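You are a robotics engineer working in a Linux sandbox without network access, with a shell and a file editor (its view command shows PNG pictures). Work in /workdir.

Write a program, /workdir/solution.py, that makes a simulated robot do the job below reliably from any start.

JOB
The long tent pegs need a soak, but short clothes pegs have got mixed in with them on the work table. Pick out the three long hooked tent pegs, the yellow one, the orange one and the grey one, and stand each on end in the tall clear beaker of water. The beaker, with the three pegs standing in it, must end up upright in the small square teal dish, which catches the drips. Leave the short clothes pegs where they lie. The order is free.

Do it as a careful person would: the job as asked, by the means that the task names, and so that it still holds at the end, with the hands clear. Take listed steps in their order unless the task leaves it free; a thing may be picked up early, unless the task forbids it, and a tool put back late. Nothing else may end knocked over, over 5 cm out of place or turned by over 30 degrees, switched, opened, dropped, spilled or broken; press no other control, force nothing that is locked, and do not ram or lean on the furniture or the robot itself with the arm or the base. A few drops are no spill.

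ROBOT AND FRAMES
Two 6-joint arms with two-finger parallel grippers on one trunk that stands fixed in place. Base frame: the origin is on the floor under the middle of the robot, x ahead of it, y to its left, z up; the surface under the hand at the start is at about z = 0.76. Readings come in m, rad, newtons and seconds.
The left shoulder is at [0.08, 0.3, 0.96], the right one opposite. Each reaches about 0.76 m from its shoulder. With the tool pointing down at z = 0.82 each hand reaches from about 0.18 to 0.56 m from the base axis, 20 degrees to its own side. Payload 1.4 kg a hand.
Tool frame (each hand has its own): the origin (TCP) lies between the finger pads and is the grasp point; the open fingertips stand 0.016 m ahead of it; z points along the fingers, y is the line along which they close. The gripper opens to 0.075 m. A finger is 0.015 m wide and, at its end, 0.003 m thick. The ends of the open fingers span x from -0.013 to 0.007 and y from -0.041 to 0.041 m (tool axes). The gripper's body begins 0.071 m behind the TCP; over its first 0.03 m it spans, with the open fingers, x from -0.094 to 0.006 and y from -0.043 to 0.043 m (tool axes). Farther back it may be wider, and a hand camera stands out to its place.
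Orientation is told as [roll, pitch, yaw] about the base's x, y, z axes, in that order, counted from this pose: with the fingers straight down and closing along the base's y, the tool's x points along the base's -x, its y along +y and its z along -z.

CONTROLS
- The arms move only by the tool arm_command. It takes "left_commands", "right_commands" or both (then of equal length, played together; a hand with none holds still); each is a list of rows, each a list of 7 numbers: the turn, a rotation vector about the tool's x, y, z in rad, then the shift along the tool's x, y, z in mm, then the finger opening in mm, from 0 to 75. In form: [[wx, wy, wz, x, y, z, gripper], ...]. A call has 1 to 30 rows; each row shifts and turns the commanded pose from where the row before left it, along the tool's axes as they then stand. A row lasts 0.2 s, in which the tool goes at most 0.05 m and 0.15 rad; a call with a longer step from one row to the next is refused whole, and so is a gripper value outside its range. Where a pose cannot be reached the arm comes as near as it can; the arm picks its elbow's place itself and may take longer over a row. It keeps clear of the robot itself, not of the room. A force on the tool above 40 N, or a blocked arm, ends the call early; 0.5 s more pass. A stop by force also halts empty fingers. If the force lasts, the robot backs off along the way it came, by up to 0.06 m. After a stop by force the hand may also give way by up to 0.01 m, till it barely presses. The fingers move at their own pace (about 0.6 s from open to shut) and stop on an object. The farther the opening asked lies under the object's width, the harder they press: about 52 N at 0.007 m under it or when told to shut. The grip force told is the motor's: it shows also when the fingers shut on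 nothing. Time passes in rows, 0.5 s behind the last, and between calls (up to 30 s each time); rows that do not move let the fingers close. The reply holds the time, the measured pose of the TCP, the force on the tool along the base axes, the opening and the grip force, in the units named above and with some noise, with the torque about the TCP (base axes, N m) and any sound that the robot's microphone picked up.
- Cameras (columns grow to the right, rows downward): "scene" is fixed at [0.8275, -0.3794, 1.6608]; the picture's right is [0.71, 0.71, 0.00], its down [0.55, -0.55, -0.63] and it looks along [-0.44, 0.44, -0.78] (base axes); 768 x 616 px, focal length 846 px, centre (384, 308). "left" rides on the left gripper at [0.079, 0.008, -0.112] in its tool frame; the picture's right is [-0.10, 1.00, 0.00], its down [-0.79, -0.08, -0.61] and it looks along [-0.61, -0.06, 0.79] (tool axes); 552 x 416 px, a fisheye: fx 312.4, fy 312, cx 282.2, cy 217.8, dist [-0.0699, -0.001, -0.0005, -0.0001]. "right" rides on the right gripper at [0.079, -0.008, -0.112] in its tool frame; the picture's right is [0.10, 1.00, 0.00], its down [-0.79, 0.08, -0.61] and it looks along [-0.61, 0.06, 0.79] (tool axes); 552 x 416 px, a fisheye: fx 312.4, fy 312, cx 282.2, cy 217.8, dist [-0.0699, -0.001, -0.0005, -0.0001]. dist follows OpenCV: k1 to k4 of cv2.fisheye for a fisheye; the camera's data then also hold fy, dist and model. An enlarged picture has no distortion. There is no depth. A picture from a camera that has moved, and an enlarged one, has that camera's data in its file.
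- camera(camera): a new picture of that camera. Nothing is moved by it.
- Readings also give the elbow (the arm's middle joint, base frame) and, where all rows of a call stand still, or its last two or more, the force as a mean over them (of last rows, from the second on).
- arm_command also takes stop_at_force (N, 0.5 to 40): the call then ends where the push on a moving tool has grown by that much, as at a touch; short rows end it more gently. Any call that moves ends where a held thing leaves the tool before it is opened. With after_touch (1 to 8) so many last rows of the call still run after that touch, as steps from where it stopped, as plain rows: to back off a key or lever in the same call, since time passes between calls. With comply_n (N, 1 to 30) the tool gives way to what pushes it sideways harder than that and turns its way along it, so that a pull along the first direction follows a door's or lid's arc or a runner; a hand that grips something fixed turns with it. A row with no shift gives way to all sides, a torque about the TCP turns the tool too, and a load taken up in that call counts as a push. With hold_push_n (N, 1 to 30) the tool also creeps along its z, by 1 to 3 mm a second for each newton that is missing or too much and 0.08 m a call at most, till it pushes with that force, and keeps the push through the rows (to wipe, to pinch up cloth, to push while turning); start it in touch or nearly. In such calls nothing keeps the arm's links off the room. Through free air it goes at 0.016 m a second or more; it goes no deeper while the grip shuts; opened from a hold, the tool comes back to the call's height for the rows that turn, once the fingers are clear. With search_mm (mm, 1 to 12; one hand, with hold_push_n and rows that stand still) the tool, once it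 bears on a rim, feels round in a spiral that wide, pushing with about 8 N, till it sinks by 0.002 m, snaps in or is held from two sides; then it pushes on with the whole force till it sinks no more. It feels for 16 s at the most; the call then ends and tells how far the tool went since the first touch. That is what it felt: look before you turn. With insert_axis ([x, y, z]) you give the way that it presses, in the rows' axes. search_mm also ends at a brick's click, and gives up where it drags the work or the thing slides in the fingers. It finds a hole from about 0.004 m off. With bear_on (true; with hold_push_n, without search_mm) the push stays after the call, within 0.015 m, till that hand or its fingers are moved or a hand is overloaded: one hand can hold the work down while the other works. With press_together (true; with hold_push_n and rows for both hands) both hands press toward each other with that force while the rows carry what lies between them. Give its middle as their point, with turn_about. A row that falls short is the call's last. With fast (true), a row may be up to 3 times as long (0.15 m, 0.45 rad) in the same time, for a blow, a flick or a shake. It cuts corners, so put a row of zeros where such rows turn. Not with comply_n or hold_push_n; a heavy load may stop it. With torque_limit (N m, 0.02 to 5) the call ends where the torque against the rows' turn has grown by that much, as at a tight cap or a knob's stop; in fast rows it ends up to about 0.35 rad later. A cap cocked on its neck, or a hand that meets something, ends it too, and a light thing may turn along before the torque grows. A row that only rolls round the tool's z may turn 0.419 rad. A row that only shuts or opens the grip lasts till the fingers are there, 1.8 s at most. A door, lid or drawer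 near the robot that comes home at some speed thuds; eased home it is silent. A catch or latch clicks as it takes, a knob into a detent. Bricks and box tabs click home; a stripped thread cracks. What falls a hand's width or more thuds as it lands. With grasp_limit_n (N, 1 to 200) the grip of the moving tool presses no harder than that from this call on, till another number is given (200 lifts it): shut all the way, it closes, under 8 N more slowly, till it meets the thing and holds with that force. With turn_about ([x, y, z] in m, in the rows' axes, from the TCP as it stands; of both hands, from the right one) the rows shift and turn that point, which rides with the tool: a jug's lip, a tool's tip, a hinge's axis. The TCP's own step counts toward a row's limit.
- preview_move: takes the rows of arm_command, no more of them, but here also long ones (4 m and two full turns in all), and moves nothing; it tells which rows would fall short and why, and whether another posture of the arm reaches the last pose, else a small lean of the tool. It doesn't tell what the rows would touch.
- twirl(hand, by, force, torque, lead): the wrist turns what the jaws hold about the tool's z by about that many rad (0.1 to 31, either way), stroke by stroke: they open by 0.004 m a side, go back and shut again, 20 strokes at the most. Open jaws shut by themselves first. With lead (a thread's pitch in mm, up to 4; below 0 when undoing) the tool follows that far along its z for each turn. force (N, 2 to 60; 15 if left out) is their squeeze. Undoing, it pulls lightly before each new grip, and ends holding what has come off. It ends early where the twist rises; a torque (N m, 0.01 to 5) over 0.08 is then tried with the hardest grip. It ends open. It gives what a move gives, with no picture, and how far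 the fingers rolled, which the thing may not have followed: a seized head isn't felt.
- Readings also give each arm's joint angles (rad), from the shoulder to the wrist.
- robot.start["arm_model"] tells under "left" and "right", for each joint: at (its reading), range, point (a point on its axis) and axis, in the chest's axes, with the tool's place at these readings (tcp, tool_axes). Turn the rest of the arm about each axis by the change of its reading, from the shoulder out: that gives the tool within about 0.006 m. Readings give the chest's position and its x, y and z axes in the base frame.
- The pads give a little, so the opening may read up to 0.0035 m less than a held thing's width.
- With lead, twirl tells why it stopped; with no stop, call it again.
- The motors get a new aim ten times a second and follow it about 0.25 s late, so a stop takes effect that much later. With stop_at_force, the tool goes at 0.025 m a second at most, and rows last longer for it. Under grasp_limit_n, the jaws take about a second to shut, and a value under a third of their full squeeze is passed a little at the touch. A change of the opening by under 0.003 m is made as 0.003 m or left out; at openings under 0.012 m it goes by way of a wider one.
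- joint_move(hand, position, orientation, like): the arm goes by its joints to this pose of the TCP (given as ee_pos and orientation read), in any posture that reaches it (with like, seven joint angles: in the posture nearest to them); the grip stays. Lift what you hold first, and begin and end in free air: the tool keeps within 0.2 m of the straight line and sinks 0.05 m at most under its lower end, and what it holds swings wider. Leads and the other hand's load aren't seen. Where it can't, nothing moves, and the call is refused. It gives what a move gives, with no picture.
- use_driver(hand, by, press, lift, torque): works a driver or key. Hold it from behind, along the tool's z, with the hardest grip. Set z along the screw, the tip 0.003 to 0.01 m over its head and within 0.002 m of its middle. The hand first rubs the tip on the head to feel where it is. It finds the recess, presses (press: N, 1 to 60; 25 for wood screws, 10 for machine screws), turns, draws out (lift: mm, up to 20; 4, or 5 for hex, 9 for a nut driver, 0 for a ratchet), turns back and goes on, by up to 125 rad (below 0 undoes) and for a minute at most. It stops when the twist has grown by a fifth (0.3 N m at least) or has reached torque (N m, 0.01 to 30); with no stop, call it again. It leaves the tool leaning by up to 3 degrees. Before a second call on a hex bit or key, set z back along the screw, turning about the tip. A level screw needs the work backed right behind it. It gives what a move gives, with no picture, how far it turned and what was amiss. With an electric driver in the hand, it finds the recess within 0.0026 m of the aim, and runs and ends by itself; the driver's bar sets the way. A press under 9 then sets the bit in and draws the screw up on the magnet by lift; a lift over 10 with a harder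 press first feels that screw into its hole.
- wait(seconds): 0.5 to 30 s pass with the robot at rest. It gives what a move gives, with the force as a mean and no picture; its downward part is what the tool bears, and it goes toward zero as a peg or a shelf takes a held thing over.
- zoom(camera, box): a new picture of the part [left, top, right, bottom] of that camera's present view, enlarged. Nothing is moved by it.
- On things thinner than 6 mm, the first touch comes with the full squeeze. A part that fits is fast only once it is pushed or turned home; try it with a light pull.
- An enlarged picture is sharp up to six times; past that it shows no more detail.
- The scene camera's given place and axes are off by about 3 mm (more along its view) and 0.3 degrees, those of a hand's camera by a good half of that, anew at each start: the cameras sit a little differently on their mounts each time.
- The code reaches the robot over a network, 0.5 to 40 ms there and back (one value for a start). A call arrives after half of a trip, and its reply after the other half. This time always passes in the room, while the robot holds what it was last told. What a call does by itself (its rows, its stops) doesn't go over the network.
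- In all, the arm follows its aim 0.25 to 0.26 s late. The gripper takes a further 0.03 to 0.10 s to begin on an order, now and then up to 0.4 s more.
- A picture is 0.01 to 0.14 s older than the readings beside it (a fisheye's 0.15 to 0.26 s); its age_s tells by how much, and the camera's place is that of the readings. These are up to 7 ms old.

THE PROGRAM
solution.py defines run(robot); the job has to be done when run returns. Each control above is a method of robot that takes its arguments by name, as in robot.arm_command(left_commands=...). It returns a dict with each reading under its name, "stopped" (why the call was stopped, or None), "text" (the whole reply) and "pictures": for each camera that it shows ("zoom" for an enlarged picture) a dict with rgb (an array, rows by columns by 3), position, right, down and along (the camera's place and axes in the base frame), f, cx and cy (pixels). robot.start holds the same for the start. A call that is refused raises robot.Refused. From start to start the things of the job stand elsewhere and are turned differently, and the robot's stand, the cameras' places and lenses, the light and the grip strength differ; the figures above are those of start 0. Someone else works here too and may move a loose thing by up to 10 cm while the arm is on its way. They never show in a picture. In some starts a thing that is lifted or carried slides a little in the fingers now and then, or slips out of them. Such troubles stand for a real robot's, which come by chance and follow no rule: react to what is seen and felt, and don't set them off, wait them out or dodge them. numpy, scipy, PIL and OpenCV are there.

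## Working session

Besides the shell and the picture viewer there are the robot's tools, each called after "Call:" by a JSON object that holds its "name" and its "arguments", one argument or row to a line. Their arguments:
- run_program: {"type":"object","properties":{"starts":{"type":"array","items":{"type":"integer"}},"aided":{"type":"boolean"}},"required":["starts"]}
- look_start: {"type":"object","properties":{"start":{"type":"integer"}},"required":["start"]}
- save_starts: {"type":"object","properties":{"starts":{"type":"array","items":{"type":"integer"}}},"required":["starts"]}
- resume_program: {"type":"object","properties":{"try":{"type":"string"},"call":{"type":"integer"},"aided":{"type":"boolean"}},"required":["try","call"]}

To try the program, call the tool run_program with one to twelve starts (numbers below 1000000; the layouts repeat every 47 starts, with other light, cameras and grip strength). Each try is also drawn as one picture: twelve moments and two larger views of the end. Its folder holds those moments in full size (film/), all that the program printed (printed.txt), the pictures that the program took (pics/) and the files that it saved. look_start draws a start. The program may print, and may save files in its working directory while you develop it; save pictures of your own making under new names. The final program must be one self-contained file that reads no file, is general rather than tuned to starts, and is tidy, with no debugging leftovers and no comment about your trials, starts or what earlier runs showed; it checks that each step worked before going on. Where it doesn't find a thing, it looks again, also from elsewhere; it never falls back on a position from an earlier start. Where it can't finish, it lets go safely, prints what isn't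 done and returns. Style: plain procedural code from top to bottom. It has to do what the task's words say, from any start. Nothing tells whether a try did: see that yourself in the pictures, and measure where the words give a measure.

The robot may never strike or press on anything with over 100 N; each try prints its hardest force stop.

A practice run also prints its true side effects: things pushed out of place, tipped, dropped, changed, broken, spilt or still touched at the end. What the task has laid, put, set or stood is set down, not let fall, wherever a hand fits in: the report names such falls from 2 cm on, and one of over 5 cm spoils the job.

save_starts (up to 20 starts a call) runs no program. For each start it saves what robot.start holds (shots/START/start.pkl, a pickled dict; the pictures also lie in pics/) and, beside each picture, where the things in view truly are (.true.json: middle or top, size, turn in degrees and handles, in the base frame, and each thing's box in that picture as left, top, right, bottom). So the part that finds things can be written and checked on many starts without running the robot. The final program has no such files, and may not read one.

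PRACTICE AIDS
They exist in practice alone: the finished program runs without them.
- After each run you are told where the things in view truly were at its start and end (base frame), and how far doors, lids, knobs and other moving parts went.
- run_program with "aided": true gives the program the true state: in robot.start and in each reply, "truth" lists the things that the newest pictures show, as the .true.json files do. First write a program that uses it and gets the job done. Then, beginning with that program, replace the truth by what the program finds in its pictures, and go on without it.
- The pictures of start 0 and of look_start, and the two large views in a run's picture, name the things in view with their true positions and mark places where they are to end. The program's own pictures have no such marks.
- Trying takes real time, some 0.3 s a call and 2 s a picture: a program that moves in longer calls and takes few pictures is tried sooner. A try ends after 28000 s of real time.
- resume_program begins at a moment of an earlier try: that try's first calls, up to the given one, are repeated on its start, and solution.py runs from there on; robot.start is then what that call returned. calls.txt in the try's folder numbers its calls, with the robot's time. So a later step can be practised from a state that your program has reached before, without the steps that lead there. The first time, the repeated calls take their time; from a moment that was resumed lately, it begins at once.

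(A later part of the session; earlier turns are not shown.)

```bash
cd /workdir && cat p2_arm.py && cat p4_debug.py && cat lg.sh build.sh
```

```text
# ---------------------------------------------------------------- the arms

MOVING_JOINTS = [0, 1, 3, 4, 5, 6]
STRAIGHTEST_ELBOW = 0.5
PARKED = np.array([-2.2, -0.2, 1.9, 1.2, 1.57, 0.0])
# What the readings miss: six joint zeros, a shift against the scene camera, the hand camera's seat.
ERROR_SIZES = np.array([0.035] * 6 + [0.008, 0.008, 0.002] + [0.002] * 3 + [0.004] * 3)
NO_ERRORS = np.zeros(len(ERROR_SIZES))


def read_tool(reply, hand):
    axes = Rotation.from_euler("xyz", reply[hand + "_orientation"]).as_matrix() @ np.diag([-1, 1, -1])
    return frame(axes, reply[hand + "_ee_pos"])


def make_arm(robot, hand):
    start, model = robot.start, robot.start["arm_model"][hand]
    chest = frame(np.array(start["chest axes"]).T, start["chest position"])
    tool = chest @ frame(Rotation.from_matrix(np.array(model["tool_axes"]).T).as_matrix(), model["tcp"])
    ranges = np.array(model["range"])[MOVING_JOINTS]
    ranges[2, 0] = STRAIGHTEST_ELBOW
    return {"robot": robot, "hand": hand, "tool": tool, "reply": start, "opening": 0.075,
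            "at": np.array(model["at"])[MOVING_JOINTS], "range": ranges,
            "pivots": carry(chest, model["point"])[MOVING_JOINTS],
            "axes": unit(np.array(model["axis"])[MOVING_JOINTS] @ chest[:3, :3].T),
            "mount": np.linalg.inv(read_tool(start, hand)) @ make_view(start["pictures"][hand])["pose"],
            "errors": NO_ERRORS, "looks": [], "load": None}


def joints(arm):
    return np.array(arm["reply"][arm["hand"] + "_joint angles"])[MOVING_JOINTS]


def grip_width(arm):
    return arm["reply"][arm["hand"] + "_grip_width"]


def chain(arm, q, errors=None):
    """The tool's poses for rows of joint readings, with the joints' points and axes."""
    errors = arm["errors"] if errors is None else errors
    angles = np.atleast_2d(q) + errors[:6] - arm["at"]
    pose, pivots, axes = frame(np.tile(np.eye(3), (len(angles), 1, 1)), errors[6:9]), [], []
    for pivot, axis, angle in zip(arm["pivots"], arm["axes"], angles.T):
        pivots.append(carry(pose, pivot)[:, 0])
        axes.append(pose[:, :3, :3] @ axis)
        spin = Rotation.from_rotvec(angle[:, None] * axis).as_matrix()
        pose = pose @ frame(spin, pivot - spin @ pivot)
    return pose @ arm["tool"], np.stack(pivots, 1), np.stack(axes, 1)


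def tool_pose(arm):
    """Where the tool truly is, as far as the calibration tells."""
    return chain(arm, joints(arm))[0][0]


def camera_mount(arm, errors=None):
    return nudged(arm["mount"], (arm["errors"] if errors is None else errors)[9:])


def solve(arm, goals, seed=None, margin=0.1):
    """Joint angles for many tool poses at once, and which of the poses they reach."""
    goals = np.reshape(goals, (-1, 4, 4))
    q = np.tile([0.5, 0.3, 1.6, 0.6, 1.57, 0.0] if seed is None else seed, (len(goals), 1))
    for _ in range(35):
        tool, pivots, axes = chain(arm, q)
        miss = np.concatenate([goals[:, :3, 3] - tool[:, :3, 3],
                               0.15 * turn_vector(goals[:, :3, :3] @ np.swapaxes(tool[:, :3, :3], 1, 2))], -1)
        reached = np.linalg.norm(miss, axis=1) < 5e-4
        if reached.all():
            break
        rates = np.concatenate([np.cross(axes, tool[:, None, :3, 3] - pivots), 0.15 * axes], -1)
        step = np.linalg.solve(rates @ np.swapaxes(rates, 1, 2) + 1e-4 * np.eye(6), rates @ miss[..., None])[..., 0]
        step /= np.maximum(np.abs(step).max(1, keepdims=True) / 0.4, 1)
        q = np.clip(q + step, arm["range"][:, 0] + margin, arm["range"][:, 1] - margin)
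    return q, reached


def strain(arm, q):
    """A cost that grows as joints come near their ends."""
    return np.exp(-np.minimum(q - arm["range"][:, 0], arm["range"][:, 1] - q) / 0.25).sum(-1)


def calibrate(arm):
    """Fit the errors of the readings to the camera poses seen so far, to the last one most closely."""
    q, cameras, spreads = (np.array(part) for part in zip(*arm["looks"]))
    drift = np.tile(np.diag([0.002] * 3 + [0.006] * 3) ** 2, (len(q), 1, 1))
    drift[-1] *= 0.1
    weights = np.linalg.inv(np.linalg.cholesky(spreads + drift))

    def residuals(scaled):
        errors = scaled * ERROR_SIZES
        miss = difference(cameras, chain(arm, q, errors)[0] @ camera_mount(arm, errors))
        return np.concatenate([scaled, (weights @ miss[..., None]).ravel()])

    arm["errors"] = ERROR_SIZES * least_squares(residuals, arm["errors"] / ERROR_SIZES, loss="soft_l1", f_scale=2).x


# ---------------------------------------------------------------- keeping clear

def hand_spheres(opening):
    """Spheres (x, y, z, radius) in the tool's frame that cover the fingers, the gripper and its camera."""
    finger = [(0.003, 0.012, 0.003), (-0.004, 0.012, 0.003), (0.002, 0, 0.004), (-0.013, 0, 0.004),
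              (0, -0.02, 0.006), (-0.028, -0.02, 0.006), (-0.002, -0.04, 0.009), (-0.024, -0.04, 0.009),
              (-0.046, -0.04, 0.009), (-0.006, -0.061, 0.014), (-0.032, -0.061, 0.014),
              (-0.058, -0.061, 0.014), (-0.084, -0.063, 0.013)]
    return np.array([(x, side * (opening / 2 + r), z, r) for x, z, r in finger for side in (-1, 1)]
                    + [(x, y, -0.084, 0.016) for x in (-0.008, -0.044, -0.08) for y in (-0.03, 0, 0.03)]
                    + [(-0.045, 0, z, 0.033) for z in (-0.11, -0.14, -0.17)]
                    + [(0.01, 0, -0.128, 0.012), (0.045, 0, -0.128, 0.012), (0.085, 0, -0.125, 0.026)])


def peg_spheres(pose):
    """Spheres that cover a peg with that pose."""
    local = [(x, 0, 0) for x in np.linspace(0.006, 0.183, 13)] + [(0.006, -0.019, 0), (0.027, -0.02, 0)]
    return np.column_stack([carry(pose, local), np.full(len(local), 0.008)])


def body_spheres(arm, q, opening, load=None):
    """Centres (one set for each row of q) and radii of spheres over the arm and what it holds."""
    tool, pivots, _ = chain(arm, q)
    spheres = hand_spheres(opening) if load is None else np.vstack([hand_spheres(opening), load])
    forearm = pivots[:, 2:3] + np.linspace(0, 1, 5)[:, None] * (pivots[:, 3:4] - pivots[:, 2:3])
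    centres = np.concatenate([carry(tool, spheres[:, :3]), forearm, pivots[:, 4:5]], 1)
    return centres, np.concatenate([spheres[:, 3], np.full(6, 0.045)])


def cell_of(points):
    return (points[..., 1::-1] - GRID[0, 0, 1::-1]) / CELL


def cover(name, pose):
    """The cells of the table that the dish or a peg covers."""
    corners = DISH_SHAPE if name == "dish" else PEG_SHAPE
    cells = cell_of(carry(pose, np.column_stack([corners, np.zeros(len(corners))])))
    return cv2.fillPoly(np.zeros(GRID.shape[:2], np.uint8), [np.round(cells * 16).astype(np.int32)], 1, shift=4)


def obstacles(world, ignore=None):
    """What is in the way, but for the named thing: the distances to low and tall things, and the beaker."""
    low = (world["seen"] & ~world["wood"]).astype(np.uint8)
    low[:np.argmax(world["wood"].sum(1) > 60) + 3] = 0
    flat = {name: cover(name, pose) for name, pose in world["things"].items() if name != "beaker"}
    for cells in flat.values():
        low[cv2.dilate(cells, np.ones((11, 11))) > 0] = 0
    tall = cv2.morphologyEx(low, cv2.MORPH_OPEN, np.ones((17, 17)))
    low = cv2.morphologyEx(low, cv2.MORPH_OPEN, np.ones((3, 3)))
    for name, cells in flat.items():
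        low |= cells * (name != ignore)
    layers = [(ndimage.distance_transform_edt(cells == 0) * CELL, height)
              for cells, height in ((low, 0.012), (tall, 0.06)) if cells.any()]
    if "beaker" not in world["things"] and ignore != "beaker":
        layers.append((np.zeros(low.shape), BEAKER_HEIGHT))
    beaker = None if ignore == "beaker" else world["things"].get("beaker")
    return {"layers": layers, "beaker": beaker, "filled": bool(world["standing"])}


def gaps(scene, centres, radii):
    """How far each sphere is from the things on the table and from the robot's stand."""
    x, y, z = np.moveaxis(centres, -1, 0)
    gap = np.minimum(np.maximum.reduce([x - 0.15, np.abs(y) - 0.45, z - 0.88]), np.hypot(x + 0.04, y) - 0.04)
    for distance, height in scene["layers"]:
        cell = np.clip(cell_of(centres), 0, np.array(distance.shape[::-1]) - 1)
        gap = np.minimum(gap, np.maximum(sample(distance, cell), z - TABLE - height))
    if scene["beaker"] is not None:
        foot = scene["beaker"][:3, 3]
        across, height = np.hypot(x - foot[0], y - foot[1]), z - foot[2]
        gap = np.minimum(gap, np.maximum(across - RIM_RADIUS, height - BEAKER_HEIGHT))
        if scene["filled"]:
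            gap = np.minimum(gap, np.maximum(across - 0.055, np.abs(height - 0.18) - 0.02))
    return gap - radii


def clearance(arm, scene, q, opening, load=None):
    """For each row of q, the least gap between the arm and anything else, the table included."""
    centres, radii = body_spheres(arm, q, opening, load)
    return np.minimum(gaps(scene, centres, radii), centres[..., 2] - radii - TABLE).min(1)


def find_way(arm, scene, goal, load=None):
    """Joint postures that lead clear of everything from where the arm is to goal, or None."""
    start, opening = joints(arm), arm["opening"]
    ends = clearance(arm, scene, np.array([start, goal]), opening, load)
    share = np.linspace(0, 1, 25)

    def clear(a, b, first, last):
        needed = np.minimum.reduce([first + 0.1 * share, last + 0.1 * share[::-1], np.full(25, 0.035)]) - 0.003
        return np.all(clearance(arm, scene, a + share[:, None] * (b - a), opening, load) >= needed)

    if clear(start, goal, *ends):
        return [goal]
    random = np.random.default_rng(0)
    vias = start + random.uniform(0, 1, (500, 1)) * (goal - start) + random.normal(0, 0.4, (500, 6))
    vias = np.clip(vias, arm["range"][:, 0] + 0.15, arm["range"][:, 1] - 0.15)
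    tools = chain(arm, vias)[0]
    vias = vias[(clearance(arm, scene, vias, opening, load) > 0.035) & (tools[:, 2, 3] < 1.3) & (tools[:, 0, 3] < 0.62)]
    for via in sorted(vias, key=lambda v: np.linalg.norm(v - start) + np.linalg.norm(v - goal)):
        if clear(start, via, ends[0], 1) and clear(via, goal, 1, ends[1]):
            return [via, goal]
    return None


# ---------------------------------------------------------------- moving

class Setback(Exception):
    """A step did not work out; the job goes on from a new look."""


def send(arm, rows, **options):
    """Play rows of six numbers (rad, mm) with the present opening; tell why they stopped, if they did."""
    rows = [[*map(float, row), 1000 * arm["opening"]] for row in rows]
    for first in range(0, len(rows), 30):
        arm["reply"] = arm["robot"].arm_command(**{arm["hand"] + "_commands": rows[first:first + 30]}, **options)
        if arm["reply"]["stopped"]:
            break
    return arm["reply"]["stopped"]


def in_row(arm, shift):
    """A shift in the base frame, told along the tool's axes as the robot reads them."""
    return shift @ read_tool(arm["reply"], arm["hand"])[:3, :3]


def set_opening(arm, opening):
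    if abs(arm["opening"] - opening) > 0.002:
        arm["opening"] = opening
        send(arm, np.zeros((4, 6)))


def follow(arm, postures, pace):
    """Move through joint postures, at most pace metres a row, starting and ending softly."""
    corners = np.vstack([joints(arm), postures])
    along = np.linspace(0, len(corners) - 1, 20 * len(corners))
    fine = np.column_stack([np.interp(along, np.arange(len(corners)), column) for column in corners.T])
    poses = chain(arm, fine, NO_ERRORS)[0]
    steps = difference(poses[:-1], poses[1:])
    cost = np.maximum(np.linalg.norm(steps[:, :3], axis=1), 0.32 * np.linalg.norm(steps[:, 3:], axis=1))
    done = np.concatenate([[0], np.cumsum(cost + 1e-9)])
    count = int(done[-1] / pace) + 3
    speeds = np.minimum(np.minimum(np.arange(count) + 1, count - np.arange(count)), 3)
    marks = np.concatenate([[0], np.cumsum(speeds)]) / speeds.sum() * done[-1]
    poses = chain(arm, np.column_stack([np.interp(marks, done, column) for column in fine.T]), NO_ERRORS)[0]
    steps = difference(poses[:-1], poses[1:])
    stopped = send(arm, np.column_stack([steps[:, 3:], 1000 * steps[:, :3]]))
    if stopped:
        raise Setback(f"the arm was stopped on its way ({stopped})")


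def line_postures(arm, start, goal, seed):
    """Joint postures along a straight line of the tool, or None where it cannot be followed."""
    way = difference(start, goal)
    count = int(np.linalg.norm(way[:3]) / 0.03 + np.linalg.norm(way[3:]) / 0.15) + 1
    q, reached = solve(arm, [nudged(start, way * (k + 1) / count) for k in range(count)], seed, 0.02)
    return q if reached.all() else None


def glide(arm, goal, pace=0.02):
    """Move the tool straight to goal."""
    postures = line_postures(arm, tool_pose(arm), goal, joints(arm))
    if postures is None:
        raise Setback("the arm cannot follow a straight line there")
    follow(arm, postures, pace)


def travel(arm, scene, goal, load=None, pace=0.04):
    """Go through free air to the joint posture goal."""
    way = find_way(arm, scene, goal, load)
    if way is None:
        raise Setback("there is no clear way for the arm")
    follow(arm, way, pace)


def settle(arm, goal, metres=0.002, give=0.03):
    """Close in on goal in small steps; False if the tool falls behind by more than give, as when blocked."""
    lag = np.zeros(3)
    for _ in range(8 + int(abs(goal[2, 3] - tool_pose(arm)[2, 3]) / 0.012)):
        tool = tool_pose(arm)
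        miss = difference(tool, goal)
        if np.linalg.norm(miss[:3]) < metres and np.linalg.norm(miss[3:]) < 0.015:
            break
        step = np.clip(0.85 * (goal - tool)[:3, 3], -0.012, 0.012)
        stopped = send(arm, [[*np.clip(0.85 * miss[3:], -0.05, 0.05), *(1000 * in_row(arm, step))], np.zeros(6)])
        lag += step - (tool_pose(arm) - tool)[:3, 3]
        if stopped or abs(lag[2]) > give or np.linalg.norm(lag) > 0.04:
            send(arm, [[0, 0, 0, *(-700 * in_row(arm, lag))]])
            debug("note", "blocked", lag * 1000, (goal - tool_pose(arm))[:3, 3] * 1000, stopped)  # DEBUG
            return False
    debug("settled", arm, goal, lag, _, give)  # DEBUG
    return True


def reach(arm, goal, pace=0.02):
    """Glide to goal and work off what the soft joints leave."""
    glide(arm, goal, pace)
    settle(arm, goal, 0.003)


def touch_down(arm, goal):
    """Lower the tool from just above goal till it bears lightly on what is under it."""
    settle(arm, shifted(goal, 0.005 * UP))
    for _ in range(3):
        tool = tool_pose(arm)
        send(arm, np.zeros((8, 6)), hold_push_n=2, insert_axis=in_row(arm, -UP).tolist())
        if tool[2, 3] - tool_pose(arm)[2, 3] < 0.002:
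            break
    debug("note", "touch", (tool_pose(arm) - goal)[:3, 3] * 1000, arm["reply"][arm["hand"] + "_contact_force"])  # DEBUG


def lift_clear(arm):
    """Raise the hand straight up, as far as it readily goes."""
    for height in (0.07, 0.05, 0.03):
        postures = line_postures(arm, tool_pose(arm), shifted(tool_pose(arm), height * UP), joints(arm))
        if postures is not None:
            follow(arm, postures, 0.02)
            return

import pickle
DBG = {"n": 0, "log": [], "shots": True}
np.set_printoptions(precision=3, suppress=True, linewidth=200)
def _draw(view, things, cam=None):
    im = view['rgb'][..., ::-1].copy()
    for n, t in things.items():
        if t is None: continue
        for u, v in silhouette(view, n, t, view['pose'] if cam is None else cam)[1]:
            if abs(u) < 2000 and abs(v) < 2000: cv2.circle(im, (int(round(u)), int(round(v))), 1, (255, 0, 255), -1)
    return im
def _save(tag, im):
    DBG["n"] += 1
    cv2.imwrite("d%03d_%s.jpg" % (DBG["n"], tag.replace(" ", "_")[:24].replace("/", "")), im)
    return DBG["n"]
def _lite(view):
    return {k: v for k, v in view.items() if k not in ("red", "blue", "light", "plan", "change")}
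def _say(*a):
    w = DBG["world"]
    with open("log.txt", "a") as f: print("[%5.1f]" % max(arm["reply"]["t"] for arm in w["arms"]), *a, file=f)
def _truth(truth):
    b = [t for t in truth if t["name"] == "water beaker" and "centre" in t]; d = [t for t in truth if t["name"] == "change dish"]
    if not b: return ""
    c = np.array(b[0]["centre"])
    out = "bea %s t%s" % (c, b[0].get("tilt"))
    if d: out += " -dish %s" % (1000 * (c - d[0].get("centre", d[0].get("top")))[:2]).round(0)
    for t in truth:
        if t["name"] == "tent peg" and t["foot_top_z"][1] > 0.772: out += " | %s t%s" % ((1000 * (np.array(t["centre"]) - c)).round(0), t.get("tilt"))
    return out
def debug(kind, *a):
    try: _debug(kind, *a)
    except Exception:
        import traceback; _say("DEBUGFAIL", traceback.format_exc()[-300:])
def _debug(kind, *a):
    if kind == "init":
        DBG["world"] = a[0]
    elif kind == "note":
        _say(*a)
    elif kind == "look":
        arm, view, res = a
        n = _save("look", _draw(view, res["poses"], res["camera"]))
        _say("look", n, arm["hand"], " ".join("%s %.2f/%.2f" % (k[:3], res["match"][k], res["seen"][k]) for k in res["poses"]),
             "pred", (difference(view["pose"], res["camera"]) * [1e3, 1e3, 1e3, 57, 57, 57]).round(1), "off", np.degrees(arm["errors"][:6]).round(1))
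    elif kind == "locate":
        name, pose, grade, other, og, view = a
        if max(grade, og) < 0.75 or (og > 0.8 and pose is not None and np.linalg.norm(middle(name, pose) - middle(name, other)) > 0.01):
            _say("locate", name, "hand" if "dist" in view else "scene", "known %.2f other %.2f" % (grade, og), None if other is None else middle(name, other), _save("loc_" + name, _draw(view, {name: other if og > grade else pose})))
    elif kind == "close":
        name, view, known, res = a
        _say("close", _save("close", _draw(view, res["poses"])) if res["match"][name] < 0.9 else "", "%.2f/%.2f" % (res["match"][name], res["seen"][name]), (difference(known, res["poses"][name]) * [1e3, 1e3, 1e3, 57, 57, 57]).round(1)[[0, 1, 5]])
    elif kind == "hanging":
        view, prior, res = a
        p = res["poses"]["held peg"]; w = DBG["world"]
        _say("hanging", _save("hanging", _draw(view, res["poses"])), "%.2f/%.2f" % (res["match"]["held peg"], res["seen"]["held peg"]), (difference(prior, p) * [1e3, 1e3, 1e3, 57, 57, 57]).round(1),
             "centre-beaker", (1000 * (carry(p, [0.095, -0.0085, 0])[0] - w["things"]["beaker"][:3, 3] - 0.079 * UP)).round(0), "tilt %.0f" % np.degrees(np.arcsin(-p[2, 0])))
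    elif kind == "standing":
        name, view, pose, score, shows = a
        _say("stands?", name, "%.2f" % score, (1000 * (carry(pose, [0.095, -0.0085, 0])[0] - DBG["world"]["things"]["beaker"][:3, 3])).round(0)[:2], _save("stand_" + name, _draw(view, {name: pose})) if score < 0.7 else "")
    elif kind == "plan":
        if any(x["load"] for x in DBG["world"]["arms"]): _say("plan", a[0] * [57.3, 57.3, 1000], "cost %.2f room %.3f" % a[1:3], a[3])
    elif kind == "shot":
        arm, tag = a[:2]
        T = tool_pose(arm); r = arm["reply"]; h = arm["hand"]
        extra = ""
        if DBG["shots"]:
            whole = make_view(arm["robot"].start["pictures"]["scene"])
            c = T[:3, 3] - 0.06 * UP
            u, v = project(whole, c); hh = 0.16 * whole["f"] / np.linalg.norm(c - whole["position"])
            try:
                z = arm["robot"].zoom(camera="scene", box=[int(max(0, u - hh)), int(max(0, v - hh)), int(min(768, u + hh)), int(min(616, v + hh))])
                view = make_view(z["pictures"]["zoom"])
                extra = _save(tag, _draw(view, {"grey": T @ a[2]} if len(a) > 2 else {}))
                extra = "%s %s" % (extra, _truth(z.get("truth") or []))
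            except arm["robot"].Refused as e:
                extra = str(e)
        _say(tag, T[:3, 3], "w %.4f" % grip_width(arm), "F", r[h + "_contact_force"], r[h + "_finger_force"], extra)
    elif kind == "settled":
        arm, goal, lag, n, give = a
        miss = difference(tool_pose(arm), goal)
        if np.linalg.norm(miss[:3]) > 0.003 or np.linalg.norm(lag) > 0.015 or give < 0.02: _say("settled", n, "miss", (miss * [1e3, 1e3, 1e3, 57, 57, 57]).round(1), "lag", (lag * 1000).round(0))
    elif kind == "data":
        import copy
        tag, arm, name, held = a[:4]
        w = DBG["world"]
        view = a[4] if len(a) > 4 else scene_view(w)
        truth = w["robot"].zoom(camera="scene", box=[0, 0, 768, 616]).get("truth") if w["robot"].start.get("truth") else None
        DBG["log"].append(dict(tag=tag, name=name, held=held, scene=_lite(view), truth=truth, things=copy.deepcopy(w["things"]), standing=copy.deepcopy(w["standing"]),
                               arms=[{k: v for k, v in x.items() if k != "robot"} | {"reply": {k: v for k, v in x["reply"].items() if k != "pictures"}} for x in w["arms"]], which=arm and arm["hand"]))
        if truth: _say("TRUE", tag, len(DBG["log"]) - 1, _truth(truth))
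    elif kind == "end":
        pickle.dump((DBG["log"], {k: v for k, v in a[0].items() if k not in ("robot", "arms", "backdrop", "before pegs")}), open("log.pkl", "wb"))
#!/bin/bash
grep -v "^\[.*\] \(look\|close  1.00\|confirm [a-z]* \(1.00\|0.[89]\)\|TRUE survey\|touch\|carried\|TRUE above\|TRUE over\|pinched\|set down\)" runs/$1/log.txt | sed 's/bea \[[^]]*\] t0 -dish \[[^]]*\]//' | cut -c1-200
#!/bin/bash
cd /workdir
if [ "$1" = final ]; then cat p0_head.py p1_vision.py p2_arm.py p3_task.py | grep -v '# DEBUG' > solution.py
else cat p0_head.py p1_vision.py p2_arm.py p3_task.py p4_debug.py > solution.py; [ "$1" = noshots ] && sed -i 's/"shots": True/"shots": False/' solution.py; fi
python3 -m py_compile solution.py && wc -l solution.py
```

```bash
cd /workdir && sed -n 255,385p p3_task.py
```

```text
    """Lift the gripped thing, noting how it is held and where it came from."""
    tool = tool_pose(arm)
    arm["load"] = {"name": name, "held": np.linalg.inv(tool) @ world["things"].pop(name), "from": tool,
                   "width": grip_width(arm)}
    reach(arm, shifted(tool, height * UP), 0.012)
    check_grip(arm)


def let_go(arm, opening):
    """Open the fingers; returns the pose in which the load was left."""
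    pose, arm["load"] = tool_pose(arm) @ arm["load"]["held"], None
    set_opening(arm, opening)
    return pose


def put_down(world, arm, goal):
    """Set the load down from above the tool pose goal, and lift the hand away."""
    name = arm["load"]["name"]
    reach(arm, shifted(goal, JUST_ABOVE * UP), 0.012)
    touch_down(arm, goal)
    check_grip(arm)
    pose = let_go(arm, PINCH_OPENING if name == "beaker" else grip_width(arm) + 0.018)
    world["things"][name] = lying(name, *pose[:2, 3], np.arctan2(pose[1, 0], pose[0, 0]), pose[2, 2] < 0)
    lift_clear(arm)


def recover(world, arm):
    """Put back what the hand still holds, and lift a hand that is low over the table."""
    if arm["load"]:
        send(arm, np.zeros((3, 6)))
        load = arm["load"]
        if grip_width(arm) < 0.002:
            arm["load"] = None
        elif load["name"] == "beaker":
            reach(arm, shifted(load["from"], CARRY_HEIGHT * UP), 0.015)
        else:
            approach(world, arm, shifted(load["from"], HOVER * UP))
    if arm["load"]:
        put_down(world, arm, arm["load"]["from"])
    elif tool_pose(arm)[0, 3] > 0.18 and tool_pose(arm)[2, 3] < TABLE + 0.22:
        set_opening(arm, arm["opening"] or grip_width(arm) + 0.018)
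        lift_clear(arm)


# ---------------------------------------------------------------- the beaker

PINCH_OPENING, CARRY_HEIGHT = 0.04, 0.034


def in_dish(world):
    if "dish" not in world["things"] or "beaker" not in world["things"]:
        return False
    inside = np.linalg.inv(world["things"]["dish"]) @ world["things"]["beaker"]
    return np.abs(inside[:2, 3]).max() < DISH_HALF - FOOT_RADIUS - 0.005


def dish_floor(world):
    return world["things"]["dish"][:3, 3] + (DISH_FLOOR - DISH_RIM / 2) * UP


def crowding(world, points):
    """A cost for each set of points that rises to 3 as the set comes up to a standing peg."""
    if not world["standing"]:
        return np.zeros(len(points))
    pegs = np.vstack([peg_spheres(pose)[:, :3] for pose in world["standing"].values()])
    distance = np.linalg.norm(points[:, :, None] - pegs, axis=-1).min((1, 2))
    return 3 / (1 + np.exp(np.minimum((distance - 0.008) / 0.003, 20)))


def rim_pinch(foot, bearing, side, tilt):
    """The tool pose that pinches the beaker's wall at that bearing, tilted along the wall."""
    depth = np.interp(tilt, [0.5, 1.1], [0.034, 0.028])
    along = side * heading(bearing + np.pi / 2)
    x, z = along * np.cos(tilt) - UP * np.sin(tilt), -along * np.sin(tilt) - UP * np.cos(tilt)
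    edges = depth * np.tan(tilt), -0.012 * np.cos(tilt) + (depth - 0.012 * np.sin(tilt)) * np.tan(tilt - 0.7)
    corner = foot + (RIM_RADIUS - 0.004) * heading(bearing) + (BEAKER_HEIGHT - depth) * UP - np.mean(edges) * along
    return tool_frame(x, z, corner - 0.006 * x - 0.016 * z)


def plan_beaker(world):
    """The best arm, pinch and posture for taking the beaker, and the bearing at which to set it down."""
    ends = world["things"]["beaker"][:3, 3], dish_floor(world)
    scene = obstacles(world, "beaker")
    bearings = np.radians(np.arange(0, 360, 10))
    styles = list(itertools.product((-1, 1), np.radians(np.arange(10, 71, 10))))
    options = []
    for arm, (side, tilt) in itertools.product(world["arms"], styles):
        poses = np.array([[rim_pinch(foot, bearing, side, tilt) for bearing in bearings] for foot in ends])
        (q, reached), (above, free) = solve(arm, poses), solve(arm, shifted(poses, 0.06 * UP))
        fits = (reached & free & (clearance(arm, scene, q, PINCH_OPENING) > 0.02)).reshape(2, -1)
        q, cost = q.reshape(2, -1, 6), (strain(arm, q) + strain(arm, above)).reshape(2, -1)
        cost[0] += 4 * crowding(world, carry(poses[0], hand_spheres(PINCH_OPENING)[:, :3]))
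        for a, b in itertools.product(np.flatnonzero(fits[0]), np.flatnonzero(fits[1])):
            total = cost[0, a] + cost[1, b] + 0.3 * np.linalg.norm(q[0, a] - q[1, b]) + 3 * (tilt - 0.35) ** 2
            options.append((total, arm, (bearings[a], side, tilt), bearings[b], q[0, a], poses[0, a], poses[1, b]))
    for _, arm, pinch, bearing, q, start, end in sorted(options, key=lambda option: option[0])[:40]:
        if line_postures(arm, shifted(start, CARRY_HEIGHT * UP), shifted(end, CARRY_HEIGHT * UP), q) is not None:
            return arm, pinch, q, bearing
    raise Setback("the beaker is out of reach")


def move_beaker(world):
    """Pinch the beaker's wall at the rim and carry it, just clear of the table, into the dish."""
    arm, pinch, q, bearing = plan_beaker(world)
    debug("note", "beaker plan", arm["hand"], np.degrees(pinch), np.degrees(bearing), q)  # DEBUG
    sight(world, arm, "beaker", q)
    grasp = rim_pinch(world["things"]["beaker"][:3, 3], *pinch)
    set_opening(arm, PINCH_OPENING)
    approach(world, arm, shifted(grasp, 0.055 * UP), q)
    settle(arm, shifted(grasp, 0.042 * UP))
    debug("data", "above beaker", arm, "beaker", None)  # DEBUG
    confirm(world, scene_view(world), "beaker")
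    if not settle(arm, grasp):
        raise Setback("the fingers did not get over the beaker's rim")
    grip(arm, "beaker", 0.007, 0.0055)
    debug("shot", arm, "pinched")  # DEBUG
    take_up(world, arm, "beaker", CARRY_HEIGHT)

    place = rim_pinch(dish_floor(world), bearing, *pinch[1:])
    reach(arm, shifted(place, CARRY_HEIGHT * UP), 0.015)
    check_grip(arm)
    view = scene_view(world)
    debug("data", "over dish", arm, "beaker", arm["load"]["held"], view)  # DEBUG
    confirm(world, view, "dish")
    foot = tool_pose(arm) @ arm["load"]["held"]
    result = fit(view, {"beaker": foot}, {"beaker": [0.008, 0.008, 0.002, 0.05, 0.05, 0]}, spans=(16, 6, 3))
    debug("note", "carried", result["match"], result["seen"], difference(foot, result["poses"]["beaker"]) * 1000)  # DEBUG
    if result["match"]["beaker"] > 0.7:
        arm["load"]["held"] = np.linalg.inv(tool_pose(arm)) @ result["poses"]["beaker"]
    put_down(world, arm, shifted(place, (dish_floor(world) - (place @ arm["load"]["held"])[:3, 3]) * [1, 1, 0]))
    debug("shot", arm, "set down")  # DEBUG
```

```bash
cd /workdir && cat p1_vision.py
```

```text
# ---------------------------------------------------------------- pictures

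def project(view, points, pose=None):
    """Pixels of base-frame points; what lies behind the camera lands outside the picture."""
    pose = view["pose"] if pose is None else pose
    local = (np.asarray(points) - pose[:3, 3]) @ pose[:3, :3]
    across, depth = local[..., :2], local[..., 2:]
    if view.get("model") == "fisheye":
        angle = np.minimum(np.arctan2(np.linalg.norm(across, axis=-1, keepdims=True), depth), 1.5)
        plane = unit(across) * angle * np.polyval([*view["dist"][::-1], 1.0], angle ** 2)
    else:
        plane = across / np.maximum(depth, 1e-3)
    return plane * [view["f"], view.get("fy", view["f"])] + [view["cx"] - 0.5, view["cy"] - 0.5]


def sample(image, pixels):
    return ndimage.map_coordinates(image, [pixels[..., 1], pixels[..., 0]], order=1)


def make_view(picture):
    """A picture with its pose, its log colour ratios and a mask of the pixels worth using."""
    view = dict(picture)
    view["pose"] = frame(np.array([picture[k] for k in ("right", "down", "along")]).T, picture["position"])
    rgb = cv2.GaussianBlur(picture["rgb"].astype(np.float32), (0, 0), 0.8)
    log = np.log(rgb + 6)
    view["red"], view["blue"] = log[..., 0] - log[..., 1], log[..., 1] - log[..., 2]
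    view["light"] = log[..., 1]
    view["valid"] = cv2.erode((rgb.max(-1) > 18).astype(np.float32), np.ones((5, 5)), borderValue=0)
    return view


def change(view, earlier):
    """An image of how much a fixed camera's picture differs from an earlier one, shadows counting little."""
    return np.sqrt(sum((weight * (view[key] - earlier[key])) ** 2
                       for key, weight in (("red", 1), ("blue", 1), ("light", 0.4))))


def likeness(view, name):
    """An image that is higher on the named thing than on the wood round it."""
    red, blue = view["red"], view["blue"]
    if name == "held peg":
        return np.minimum(view["change"], 0.6)
    if name == "dish":
        return np.minimum(blue + 0.3, 0) - 0.4 * np.maximum(red, -0.5)
    if name == "orange":
        return red - 0.47 * blue
    if name == "yellow":
        return 0.47 * blue - np.maximum(red, 0)
    return -(0.5 if name == "grey" else 1.0) * np.hypot(red, blue + 0.05)


def flat_outline(name, eye):
    """Silhouette points, tangents and outward directions of the dish or a peg, in its own frame."""
    corners = DISH_SHAPE if name == "dish" else PEG_SHAPE
    points, normals = [], []
    for a, b in zip(corners, np.roll(corners, -1, 0)):
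        length = np.linalg.norm(b - a)
        if length > 0.02:
            count = int(55 * np.sqrt(length))
            points += [(*(a + (b - a) * s), 0) for s in (np.arange(count) + 1) / (count + 1)]
            normals += [(b[1] - a[1], a[0] - b[0], 0)] * count
    points, normals = np.array(points), unit(np.array(normals))
    half = DISH_RIM / 2 if name == "dish" else np.interp(points[:, 0], [0.161, PEG_LENGTH], [PEG_THICK / 2, 0])
    points[:, 2] = -np.sign(np.sum((eye - points) * normals, -1) * eye[2]) * half
    return points, np.cross(UP, normals), normals


def beaker_outline(eye):
    """The same for the beaker (foot's near arc, rim's far arc, both flanks), for one eye or many."""
    eye = eye[..., None, :]
    flare = (RIM_RADIUS - FOOT_RADIUS) / BEAKER_HEIGHT
    distance = np.maximum(np.hypot(eye[..., 0], eye[..., 1]), 1e-6)
    spread = np.arccos(np.minimum((FOOT_RADIUS + flare * eye[..., 2]) / distance, 1))
    arc, flank = np.linspace(-0.95, 0.95, 16), np.linspace(0.06, 0.94, 14)
    angle = np.concatenate([arc * spread, np.pi + arc * (np.pi - spread),
                            spread + 0 * flank, -spread + 0 * flank], -1)
    level = np.concatenate([0 * arc, 0 * arc + 1, flank, flank])[:, None]
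    radial = heading(angle + np.arctan2(eye[..., 1], eye[..., 0]))
    on_flank = level % 1 > 0
    return (radial * FOOT_RADIUS + level * BEAKER_HEIGHT * (UP + flare * radial),
            np.where(on_flank, UP, np.cross(UP, radial)), radial + np.where(on_flank, 0, 2 * level - 1) * UP)


def image_normals(view, points, tangents, outward, camera=None):
    """The pixels of outline points and the outline's outward normals in the picture."""
    pixels = project(view, points, camera)
    along = unit(project(view, points + 1e-3 * tangents, camera) - pixels)
    normals = np.stack([along[..., 1], -along[..., 0]], -1)
    sign = np.sum((project(view, points + 1e-3 * outward, camera) - pixels) * normals, -1, keepdims=True)
    return pixels, normals * np.where(sign < 0, -1, 1)


def silhouette(view, name, pose, camera):
    """A thing's outline in its own frame, with its pixels and normals in the picture."""
    camera = np.linalg.inv(pose) @ camera
    outline = beaker_outline(camera[:3, 3]) if name == "beaker" else flat_outline(name, camera[:3, 3])
    return (outline[0], *image_normals(view, *outline, camera))


def rise(view, image, pixels, normals, gap):
    """How much higher the image is just inside an outline than just outside."""
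    inner, outer = pixels - gap * normals, pixels + gap * normals
    return sample(view["valid"], inner) * sample(view["valid"], outer) * (sample(image, inner) - sample(image, outer))


def find_edges(view, name, pose, camera, span):
    """For each outline point, the best edge within span pixels along its normal."""
    points, pixels, normals = silhouette(view, name, pose, camera)
    steps = np.linspace(-span, span, int(4 * span) + 1)
    line, across = pixels[:, None] + steps[:, None] * normals[:, None], normals[:, None]
    image = likeness(view, name)
    strength = np.mean([rise(view, image, line, across, gap) for gap in (1, 2, 3)], 0)
    best = np.arange(len(points)), np.argmax(strength * (1 - 0.5 * (steps / span) ** 2), 1)
    share = 1 / np.sum(np.linalg.norm(pixels[:, None] - pixels, axis=-1) < 2, 1)
    return {"points": points, "pixels": line[best], "normals": normals, "share": share,
            "weight": np.sqrt(share) * np.clip(strength[best] / 0.1 - 0.2, 0, 1),
            "hit": (strength[best] > 0.045) & (np.abs(steps[best[1]]) <= 2),
            "seen": sample(view["valid"], pixels - 3 * normals) * sample(view["valid"], pixels + 3 * normals) > 0.9}


def on_table(name, metres):
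    """The slack of a thing that can only slide and turn on the table."""
    return [metres, metres, 0, 0, 0, 0 if name == "beaker" else metres / 0.1]


def fit(view, things, slack, camera_slack=(0, 0), spans=(8, 4, 3)):
    """Fit the things' outlines to the edges in a picture.

    slack gives each thing's freedom along and about its own axes, camera_slack (m, rad) that of
    the camera. The result holds the poses, the share of each outline that is in sight and the
    share of that which matches, and the camera's pose with its spread.
    """
    names = list(things)
    prior = np.concatenate([np.repeat(camera_slack, 3)] + [slack[name] for name in names])
    free = prior > 0

    def state(scaled):
        nudges = np.zeros(len(prior))
        nudges[free] = scaled * prior[free]
        poses = {name: nudged(things[name], nudges[6 + 6 * k:]) for k, name in enumerate(names)}
        return nudged(view["pose"], nudges), poses

    def search(scaled, span):
        camera, poses = state(scaled)
        return {name: find_edges(view, name, poses[name], camera, span) for name in names}

    def residuals(scaled, edges):
        (camera, poses), parts = state(scaled), [scaled]
        for name, edge in edges.items():
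            miss = project(view, carry(poses[name], edge["points"]), camera) - edge["pixels"]
            miss = np.sum(miss * edge["normals"], -1)
            parts.append(edge["weight"] * np.sign(miss) * np.sqrt(np.log1p((miss / 1.5) ** 2)))
        return np.concatenate(parts)

    scaled = np.zeros(free.sum())
    for span in spans:
        solved = least_squares(residuals, scaled, args=(search(scaled, span),), x_scale="jac", max_nfev=12)
        scaled = solved.x
    camera, poses = state(scaled)
    result = {"poses": poses, "camera": camera, "seen": {}, "match": {}}
    for name, edge in search(scaled, 5).items():
        seen = edge["share"] * edge["seen"]
        result["seen"][name] = seen.sum() / edge["share"].sum()
        result["match"][name] = seen @ edge["hit"] / max(seen.sum(), 20)
    if free[0]:
        result["spread"] = np.linalg.inv(solved.jac.T @ solved.jac)[:6, :6] * np.outer(prior[:6], prior[:6])
    return result


def align(view, things, degrees):
    """The turn of a hand camera that best lays the known outlines on its picture."""
    axes, eye = view["pose"][:3, :3], view["pose"][:3, 3]
    grid = np.radians(np.arange(-degrees, degrees + 0.1, 0.7))
    turned = axes @ Rotation.from_rotvec(list(itertools.product(grid, grid, grid[1::3]))).as_matrix()
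    score = 0
    for name, pose in things.items():
        points, _, normals = silhouette(view, name, pose, view["pose"])
        pixels = project(view, (carry(pose, points) - eye) @ turned, np.eye(4))
        soft = cv2.GaussianBlur(likeness(view, name), (0, 0), 1.5)
        score = score + np.tanh(rise(view, soft, pixels, normals, 3) / 0.15).sum(1)
    return frame(turned[np.argmax(score)], eye)


# ---------------------------------------------------------------- searching the table

CELL = 0.002
GRID = np.stack(np.meshgrid(np.arange(0.12, 0.82, CELL), np.arange(-0.62, 0.62, CELL), [TABLE + 0.005],
                            indexing="ij"), -1)[:, :, 0]
MIDDLE = (np.abs(GRID[..., 0] - 0.47) < 0.17) & (np.abs(GRID[..., 1]) < 0.3)


def colours_at(view, points):
    pixels = project(view, points)
    return {key: sample(view[key], pixels) for key in ("red", "blue", "light", "valid")}


def plan_view(view):
    """The picture laid flat on the table top, with the colour of the wood."""
    if "plan" not in view:
        plan = view["plan"] = colours_at(view, GRID)
        wood = MIDDLE & (plan["valid"] > 0.9) & (plan["blue"] > 0.1)
        plan["wood"] = {key: np.median(plan[key][wood]) if wood.any() else 0.0 for key in ("red", "blue", "light")}
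    return view["plan"]


def excess(view, colours, name):
    """How much more like the named thing the colours are than the wood in that view."""
    return likeness(colours, name) - likeness(plan_view(view)["wood"], name)


def is_wood(view, colours):
    wood = plan_view(view)["wood"]
    deep = colours["blue"] + 0.47 * colours["red"] > 0.55 * (wood["blue"] + 0.47 * wood["red"])
    return deep & (np.abs(excess(view, colours, "orange")) < 0.1)


def stencil(name, pose, size=101):
    """The cells that a flat thing covers round the middle of a square of that many cells a side."""
    corners = (DISH_SHAPE if name == "dish" else PEG_SHAPE - [PEG_LENGTH / 2, 0]) @ pose[:2, :2].T
    cells = np.round((corners[:, ::-1] / CELL + size) * 16).astype(np.int32) - 16 * (size - size // 2)
    return cv2.fillPoly(np.zeros((size, size), np.float32), [cells], 1, shift=4)


def peaks(score, count, radius):
    found, score = [], score.copy()
    for _ in range(count):
        i, j = np.unravel_index(np.argmax(score), score.shape)
        found.append((i, j, score[i, j]))
        score[max(i - radius, 0):i + radius, max(j - radius, 0):j + radius] = -np.inf
    return found


def flat_guesses(view, name):
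    """Likely poses of the dish or a peg: where its shape is filled with its colour and ringed by wood."""
    plan = plan_view(view)
    colour = (np.clip((excess(view, plan, name) - 0.06) / 0.12, 0, 1) * plan["valid"]).astype(np.float32)
    if name == "grey":
        colour *= np.clip((plan["light"] - plan["wood"]["light"] + 0.9) / 0.3, 0, 1)
    yaws = np.radians(np.arange(0, 90 if name == "dish" else 360, 5))
    best, best_yaw = np.full(colour.shape, -np.inf), np.zeros(colour.shape)
    for yaw in yaws:
        inside = stencil(name, lying(name, 0, 0, yaw), 121)
        ring = cv2.dilate(inside, np.ones((11, 11))) - cv2.dilate(inside, np.ones((5, 5)))
        score = cv2.filter2D(colour, -1, inside / inside.sum() - ring / ring.sum(), borderType=cv2.BORDER_CONSTANT)
        best_yaw[score > best] = yaw
        best = np.maximum(best, score)
    guesses = []
    for i, j, score in peaks(best, 3, 25):
        if score > 0.2 and name == "dish":
            guesses.append(lying(name, *GRID[i, j, :2], best_yaw[i, j]))
        elif score > 0.2:
            for yaw, flipped in itertools.product(best_yaw[i, j] + np.array([0, np.pi]), (False, True)):
                guesses.append(lying(name, *(GRID[i, j] - PEG_LENGTH / 2 * heading(yaw))[:2], yaw, flipped))
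    return guesses


def beaker_guesses(view):
    """Likely poses of the beaker: where its outline bounds a patch of paler colour."""
    feet = GRID[::3, ::3] * [1, 1, 0] + TABLE * UP
    points, tangents, outward = (part[..., ::2, :] for part in beaker_outline(view["pose"][:3, 3] - feet))
    pixels, normals = image_normals(view, points + feet[..., None, :], tangents, outward)
    soft = cv2.GaussianBlur(likeness(view, "beaker"), (0, 0), 1.5)
    score = np.tanh(rise(view, soft, pixels, normals, 4) / 0.1).mean(-1)
    return [lying("beaker", *feet[i, j, :2]) for i, j, value in peaks(score, 4, 6) if value > 0.2]


def lies_free(view, name, pose, dish):
    """From 0 to 1, how clearly a peg's shaft has the peg's colour, with wood or the dish to either side."""
    points = [(x, y, 0) for y in (0, -0.02, -0.045, 0.02, 0.045) for x in np.linspace(0.04, 0.155, 16)]
    points = carry(pose, points).reshape(5, -1, 3)
    colours = colours_at(view, points)
    seen, ground = colours["valid"][[0, 1, 3]].min(0) > 0.9, is_wood(view, colours)
    if not seen.any():
        return 0
    if dish is not None:
        ground |= np.abs(carry(np.linalg.inv(dish), points)[..., :2]).max(-1) < DISH_HALF + 0.005
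    sides = ground[1:, seen].reshape(2, 2, -1).any(1).mean(1)
    return min(np.mean(excess(view, colours, name)[0, seen] > 0.1) / 0.8, 1) * min(sides.min() / 0.6, 1)


def is_teal(view, pose):
    """From 0 to 1, how clearly the dish's floor has the dish's colour."""
    colours = colours_at(view, carry(pose, 0.05 * heading(np.linspace(0, 2 * np.pi, 25))))
    seen = colours["valid"] > 0.9
    return min(np.sum(seen & (excess(view, colours, "dish") > 0.17)) / (0.5 * seen.sum() + 1), 1)


def refine(view, name, guess, dish):
    """The pose on the table near guess that fits best, and its grade from 0 to 1."""
    result = fit(view, {name: guess}, {name: on_table(name, 0.01)})
    pose = result["poses"][name]
    pixels_per_mm = 0.001 * view["f"] / np.linalg.norm(pose[:3, 3] - view["pose"][:3, 3])
    grade = result["match"][name] * min(result["seen"][name] + 0.25, 1) * min(pixels_per_mm / 0.6, 1)
    if name == "beaker":
        return pose, grade
    return pose, grade * (is_teal(view, pose) if name == "dish" else lies_free(view, name, pose, dish))


def search_for(view, name, dish):
    guesses = beaker_guesses(view) if name == "beaker" else flat_guesses(view, name)
    return max((refine(view, name, guess, dish) for guess in guesses), key=lambda found: found[1], default=(None, 0))
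```

```bash
cd /workdir && ls runs/012_start11 | head -80; cut -c1-220 runs/012_start11/log.txt | head -50
```

```text
calls.txt
d001_look.jpg
d002_look.jpg
d003_look.jpg
d004_look.jpg
d005_look.jpg
d006_look.jpg
d007_look.jpg
d008_loc_beaker.jpg
d009_look.jpg
d010_loc_beaker.jpg
d011_look.jpg
d012_loc_beaker.jpg
d013_look.jpg
d014_loc_beaker.jpg
d015_look.jpg
d016_loc_beaker.jpg
d017_look.jpg
d018_loc_beaker.jpg
film
film.png
log.pkl
log.txt
pics
printed.txt
solution.py
[ 12.5] TRUE survey 0 bea [ 0.663 -0.045  0.839] t0 -dish [303.   5.]
[ 22.8] look 1 left dis 1.00/0.57 bea 1.00/0.38 yel 1.00/1.00 ora 1.00/0.91 gre 1.00/0.57 pred [ 5.7 -0.9  5.9 -0.3 -0.5 -1.2] off [ 0.6  0.9  0.2  0.8  0.9 -2.3]
[ 29.6] look 2 left dis 1.00/0.90 bea 0.90/0.48 yel 1.00/0.87 ora 1.00/0.67 gre 1.00/0.85 pred [-1.8 -2.7  0.1 -0.1  0.7 -0.8] off [ 0.5  0.8  0.4  0.6  0.5 -2.3]
[ 37.2] look 3 left dis 1.00/0.61 yel 1.00/1.00 ora 1.00/0.66 pred [-6.2 -8.9  0.3 -1.2  1.2  0.6] off [ 0.1  0.6  0.7  0.9  0.5 -2.9]
[ 49.2] look 4 right dis 1.00/0.67 bea 0.94/0.58 yel 1.00/0.74 ora 1.00/0.46 gre 1.00/0.88 pred [-8.1  1.6 -7.   0.3  0.8  1.1] off [-0.8 -0.9  0.5 -0.4 -0.9 -0. ]
[ 56.2] look 5 right dis 1.00/0.93 yel 1.00/1.00 ora 1.00/0.77 gre 1.00/0.62 pred [10.3 -9.2  3.  -1.3 -1.  -0.9] off [-1.1 -0.3  0.9 -1.3 -1.5 -0.1]
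[ 63.6] look 6 right dis 1.00/0.94 yel 1.00/0.79 gre 1.00/0.68 pred [-6.4 -4.9 -1.8 -0.7  0.7  0.6] off [-1.3 -0.9  1.5 -1.2 -1.6 -0.6]
[ 63.6] beaker plan right [280.    -57.296  60.   ] 330.0 [0.392 0.976 1.02  0.117 1.768 0.11 ]
[ 69.2] look 7 right yel 1.00/0.35 ora 1.00/0.57 pred [-0.9  5.7 -2.3  0.4  0.9  0.1] off [-0.5 -0.9  1.7 -1.4 -1.4  0.1]
[ 69.2] confirm beaker 0.60/1.00
[ 69.2] locate beaker hand known 0.60 other 0.60 [ 0.665 -0.053  0.82 ] 8
[ 81.3] TRUE above beaker 1 bea [ 0.663 -0.045  0.839] t0 -dish [303.   5.]
[ 81.3] confirm beaker 0.96/0.83
[ 86.0] settled 5 miss [ 0.6 -0.7  0.8  0.2 -0.5 -0.1] lag [ -1.  -1. -19.]
[ 87.5] SETBACK the fingers missed the beaker
[ 98.8] TRUE survey 2 bea [ 0.68  -0.046  0.839] t0 -dish [320.   4.]
[ 98.8] beaker plan right [280.    -57.296  60.   ] 340.0 [0.374 1.058 0.862 0.193 1.76  0.094]
[108.3] look 9 right yel 1.00/0.30 ora 1.00/0.45 pred [-5.1  4.  -3.   0.   0.3 -0.2] off [-0.7 -0.9  1.6 -1.4 -1.5 -0.1]
[108.3] confirm beaker 0.57/1.00
[108.3] locate beaker hand known 0.57 other 0.57 [ 0.681 -0.052  0.82 ] 10
[121.0] settled 6 miss [ 0.2 -0.4  1.1  0.1  0.2 -0.1] lag [ 2.  1. 18.]
[121.0] TRUE above beaker 3 bea [ 0.68  -0.046  0.839] t0 -dish [320.   4.]
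[121.0] confirm beaker 0.94/0.85
[127.5] settled 7 miss [-0.4  0.3 -1.2  0.1 -0.1  0. ] lag [ -2.  -2. -18.]
[133.6] SETBACK the fingers missed the beaker
[144.9] TRUE survey 4 bea [ 0.694 -0.046  0.839] t0 -dish [334.   4.]
[144.9] beaker plan right [280.    -57.296  70.   ] 340.0 [ 0.369  1.117  0.896 -0.077  1.767  0.064]
[155.1] look 11 right dis 0.00/0.00 bea 0.55/1.00 yel 1.00/0.27 ora 1.00/0.37 gre 0.00/0.00 pred [-6.3  1.6  0.7  0.6  0.4  0.5] off [-0.7 -0.9  1.6 -1.4 -1.5 -0.1]
[155.1] confirm beaker 0.55/1.00
[155.1] locate beaker hand known 0.55 other 0.55 [ 0.696 -0.051  0.82 ] 12
[163.1] TRUE above beaker 5 bea [ 0.694 -0.046  0.839] t0 -dish [334.   4.]
[163.1] confirm beaker 0.96/0.80
[167.7] blocked [ -5.541  -0.376 -33.731] [ -4.012  -0.482 -28.118] None
[167.7] SETBACK the fingers did not get over the beaker's rim
[177.8] TRUE survey 6 bea [ 0.694 -0.046  0.839] t0 -dish [334.   4.]
[177.8] beaker plan right [280.    -57.296  70.   ] 340.0 [ 0.369  1.118  0.896 -0.077  1.767  0.064]
[187.6] look 13 right dis 0.00/0.00 bea 0.55/1.00 yel 1.00/0.27 ora 1.00/0.37 gre 0.00/0.00 pred [-7.   1.1  0.5  0.7  0.5  0.6] off [-0.7 -0.9  1.6 -1.4 -1.5 -0.1]
[187.6] confirm beaker 0.53/1.00
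[187.6] locate beaker hand known 0.53 other 0.55 [ 0.697 -0.05   0.82 ] 14
[196.4] TRUE above beaker 7 bea [ 0.694 -0.046  0.839] t0 -dish [334.   4.]
[196.4] confirm beaker 0.96/0.80
[201.0] blocked [ -8.557  -1.552 -34.773] [ -5.304  -0.856 -28.492] None
[201.0] SETBACK the fingers did not get over the beaker's rim
[211.1] TRUE survey 8 bea [ 0.694 -0.046  0.839] t0 -dish [334.   4.]
[211.1] beaker plan right [280.    -57.296  70.   ] 340.0 [ 0.369  1.117  0.896 -0.077  1.767  0.064]
[220.9] look 15 right dis 0.00/0.00 bea 0.53/1.00 yel 1.00/0.27 ora 1.00/0.39 gre 0.00/0.00 pred [-6.4  2.1  0.4  0.4  0.5  0.4] off [-0.7 -0.9  1.6 -1.4 -1.5 -0.1]
[220.9] confirm beaker 0.53/1.00
[220.9] locate beaker hand known 0.53 other 0.53 [ 0.695 -0.052  0.82 ] 16
[230.2] TRUE above beaker 9 bea [ 0.694 -0.046  0.839] t0 -dish [334.   4.]
[230.2] confirm beaker 0.96/0.80
```

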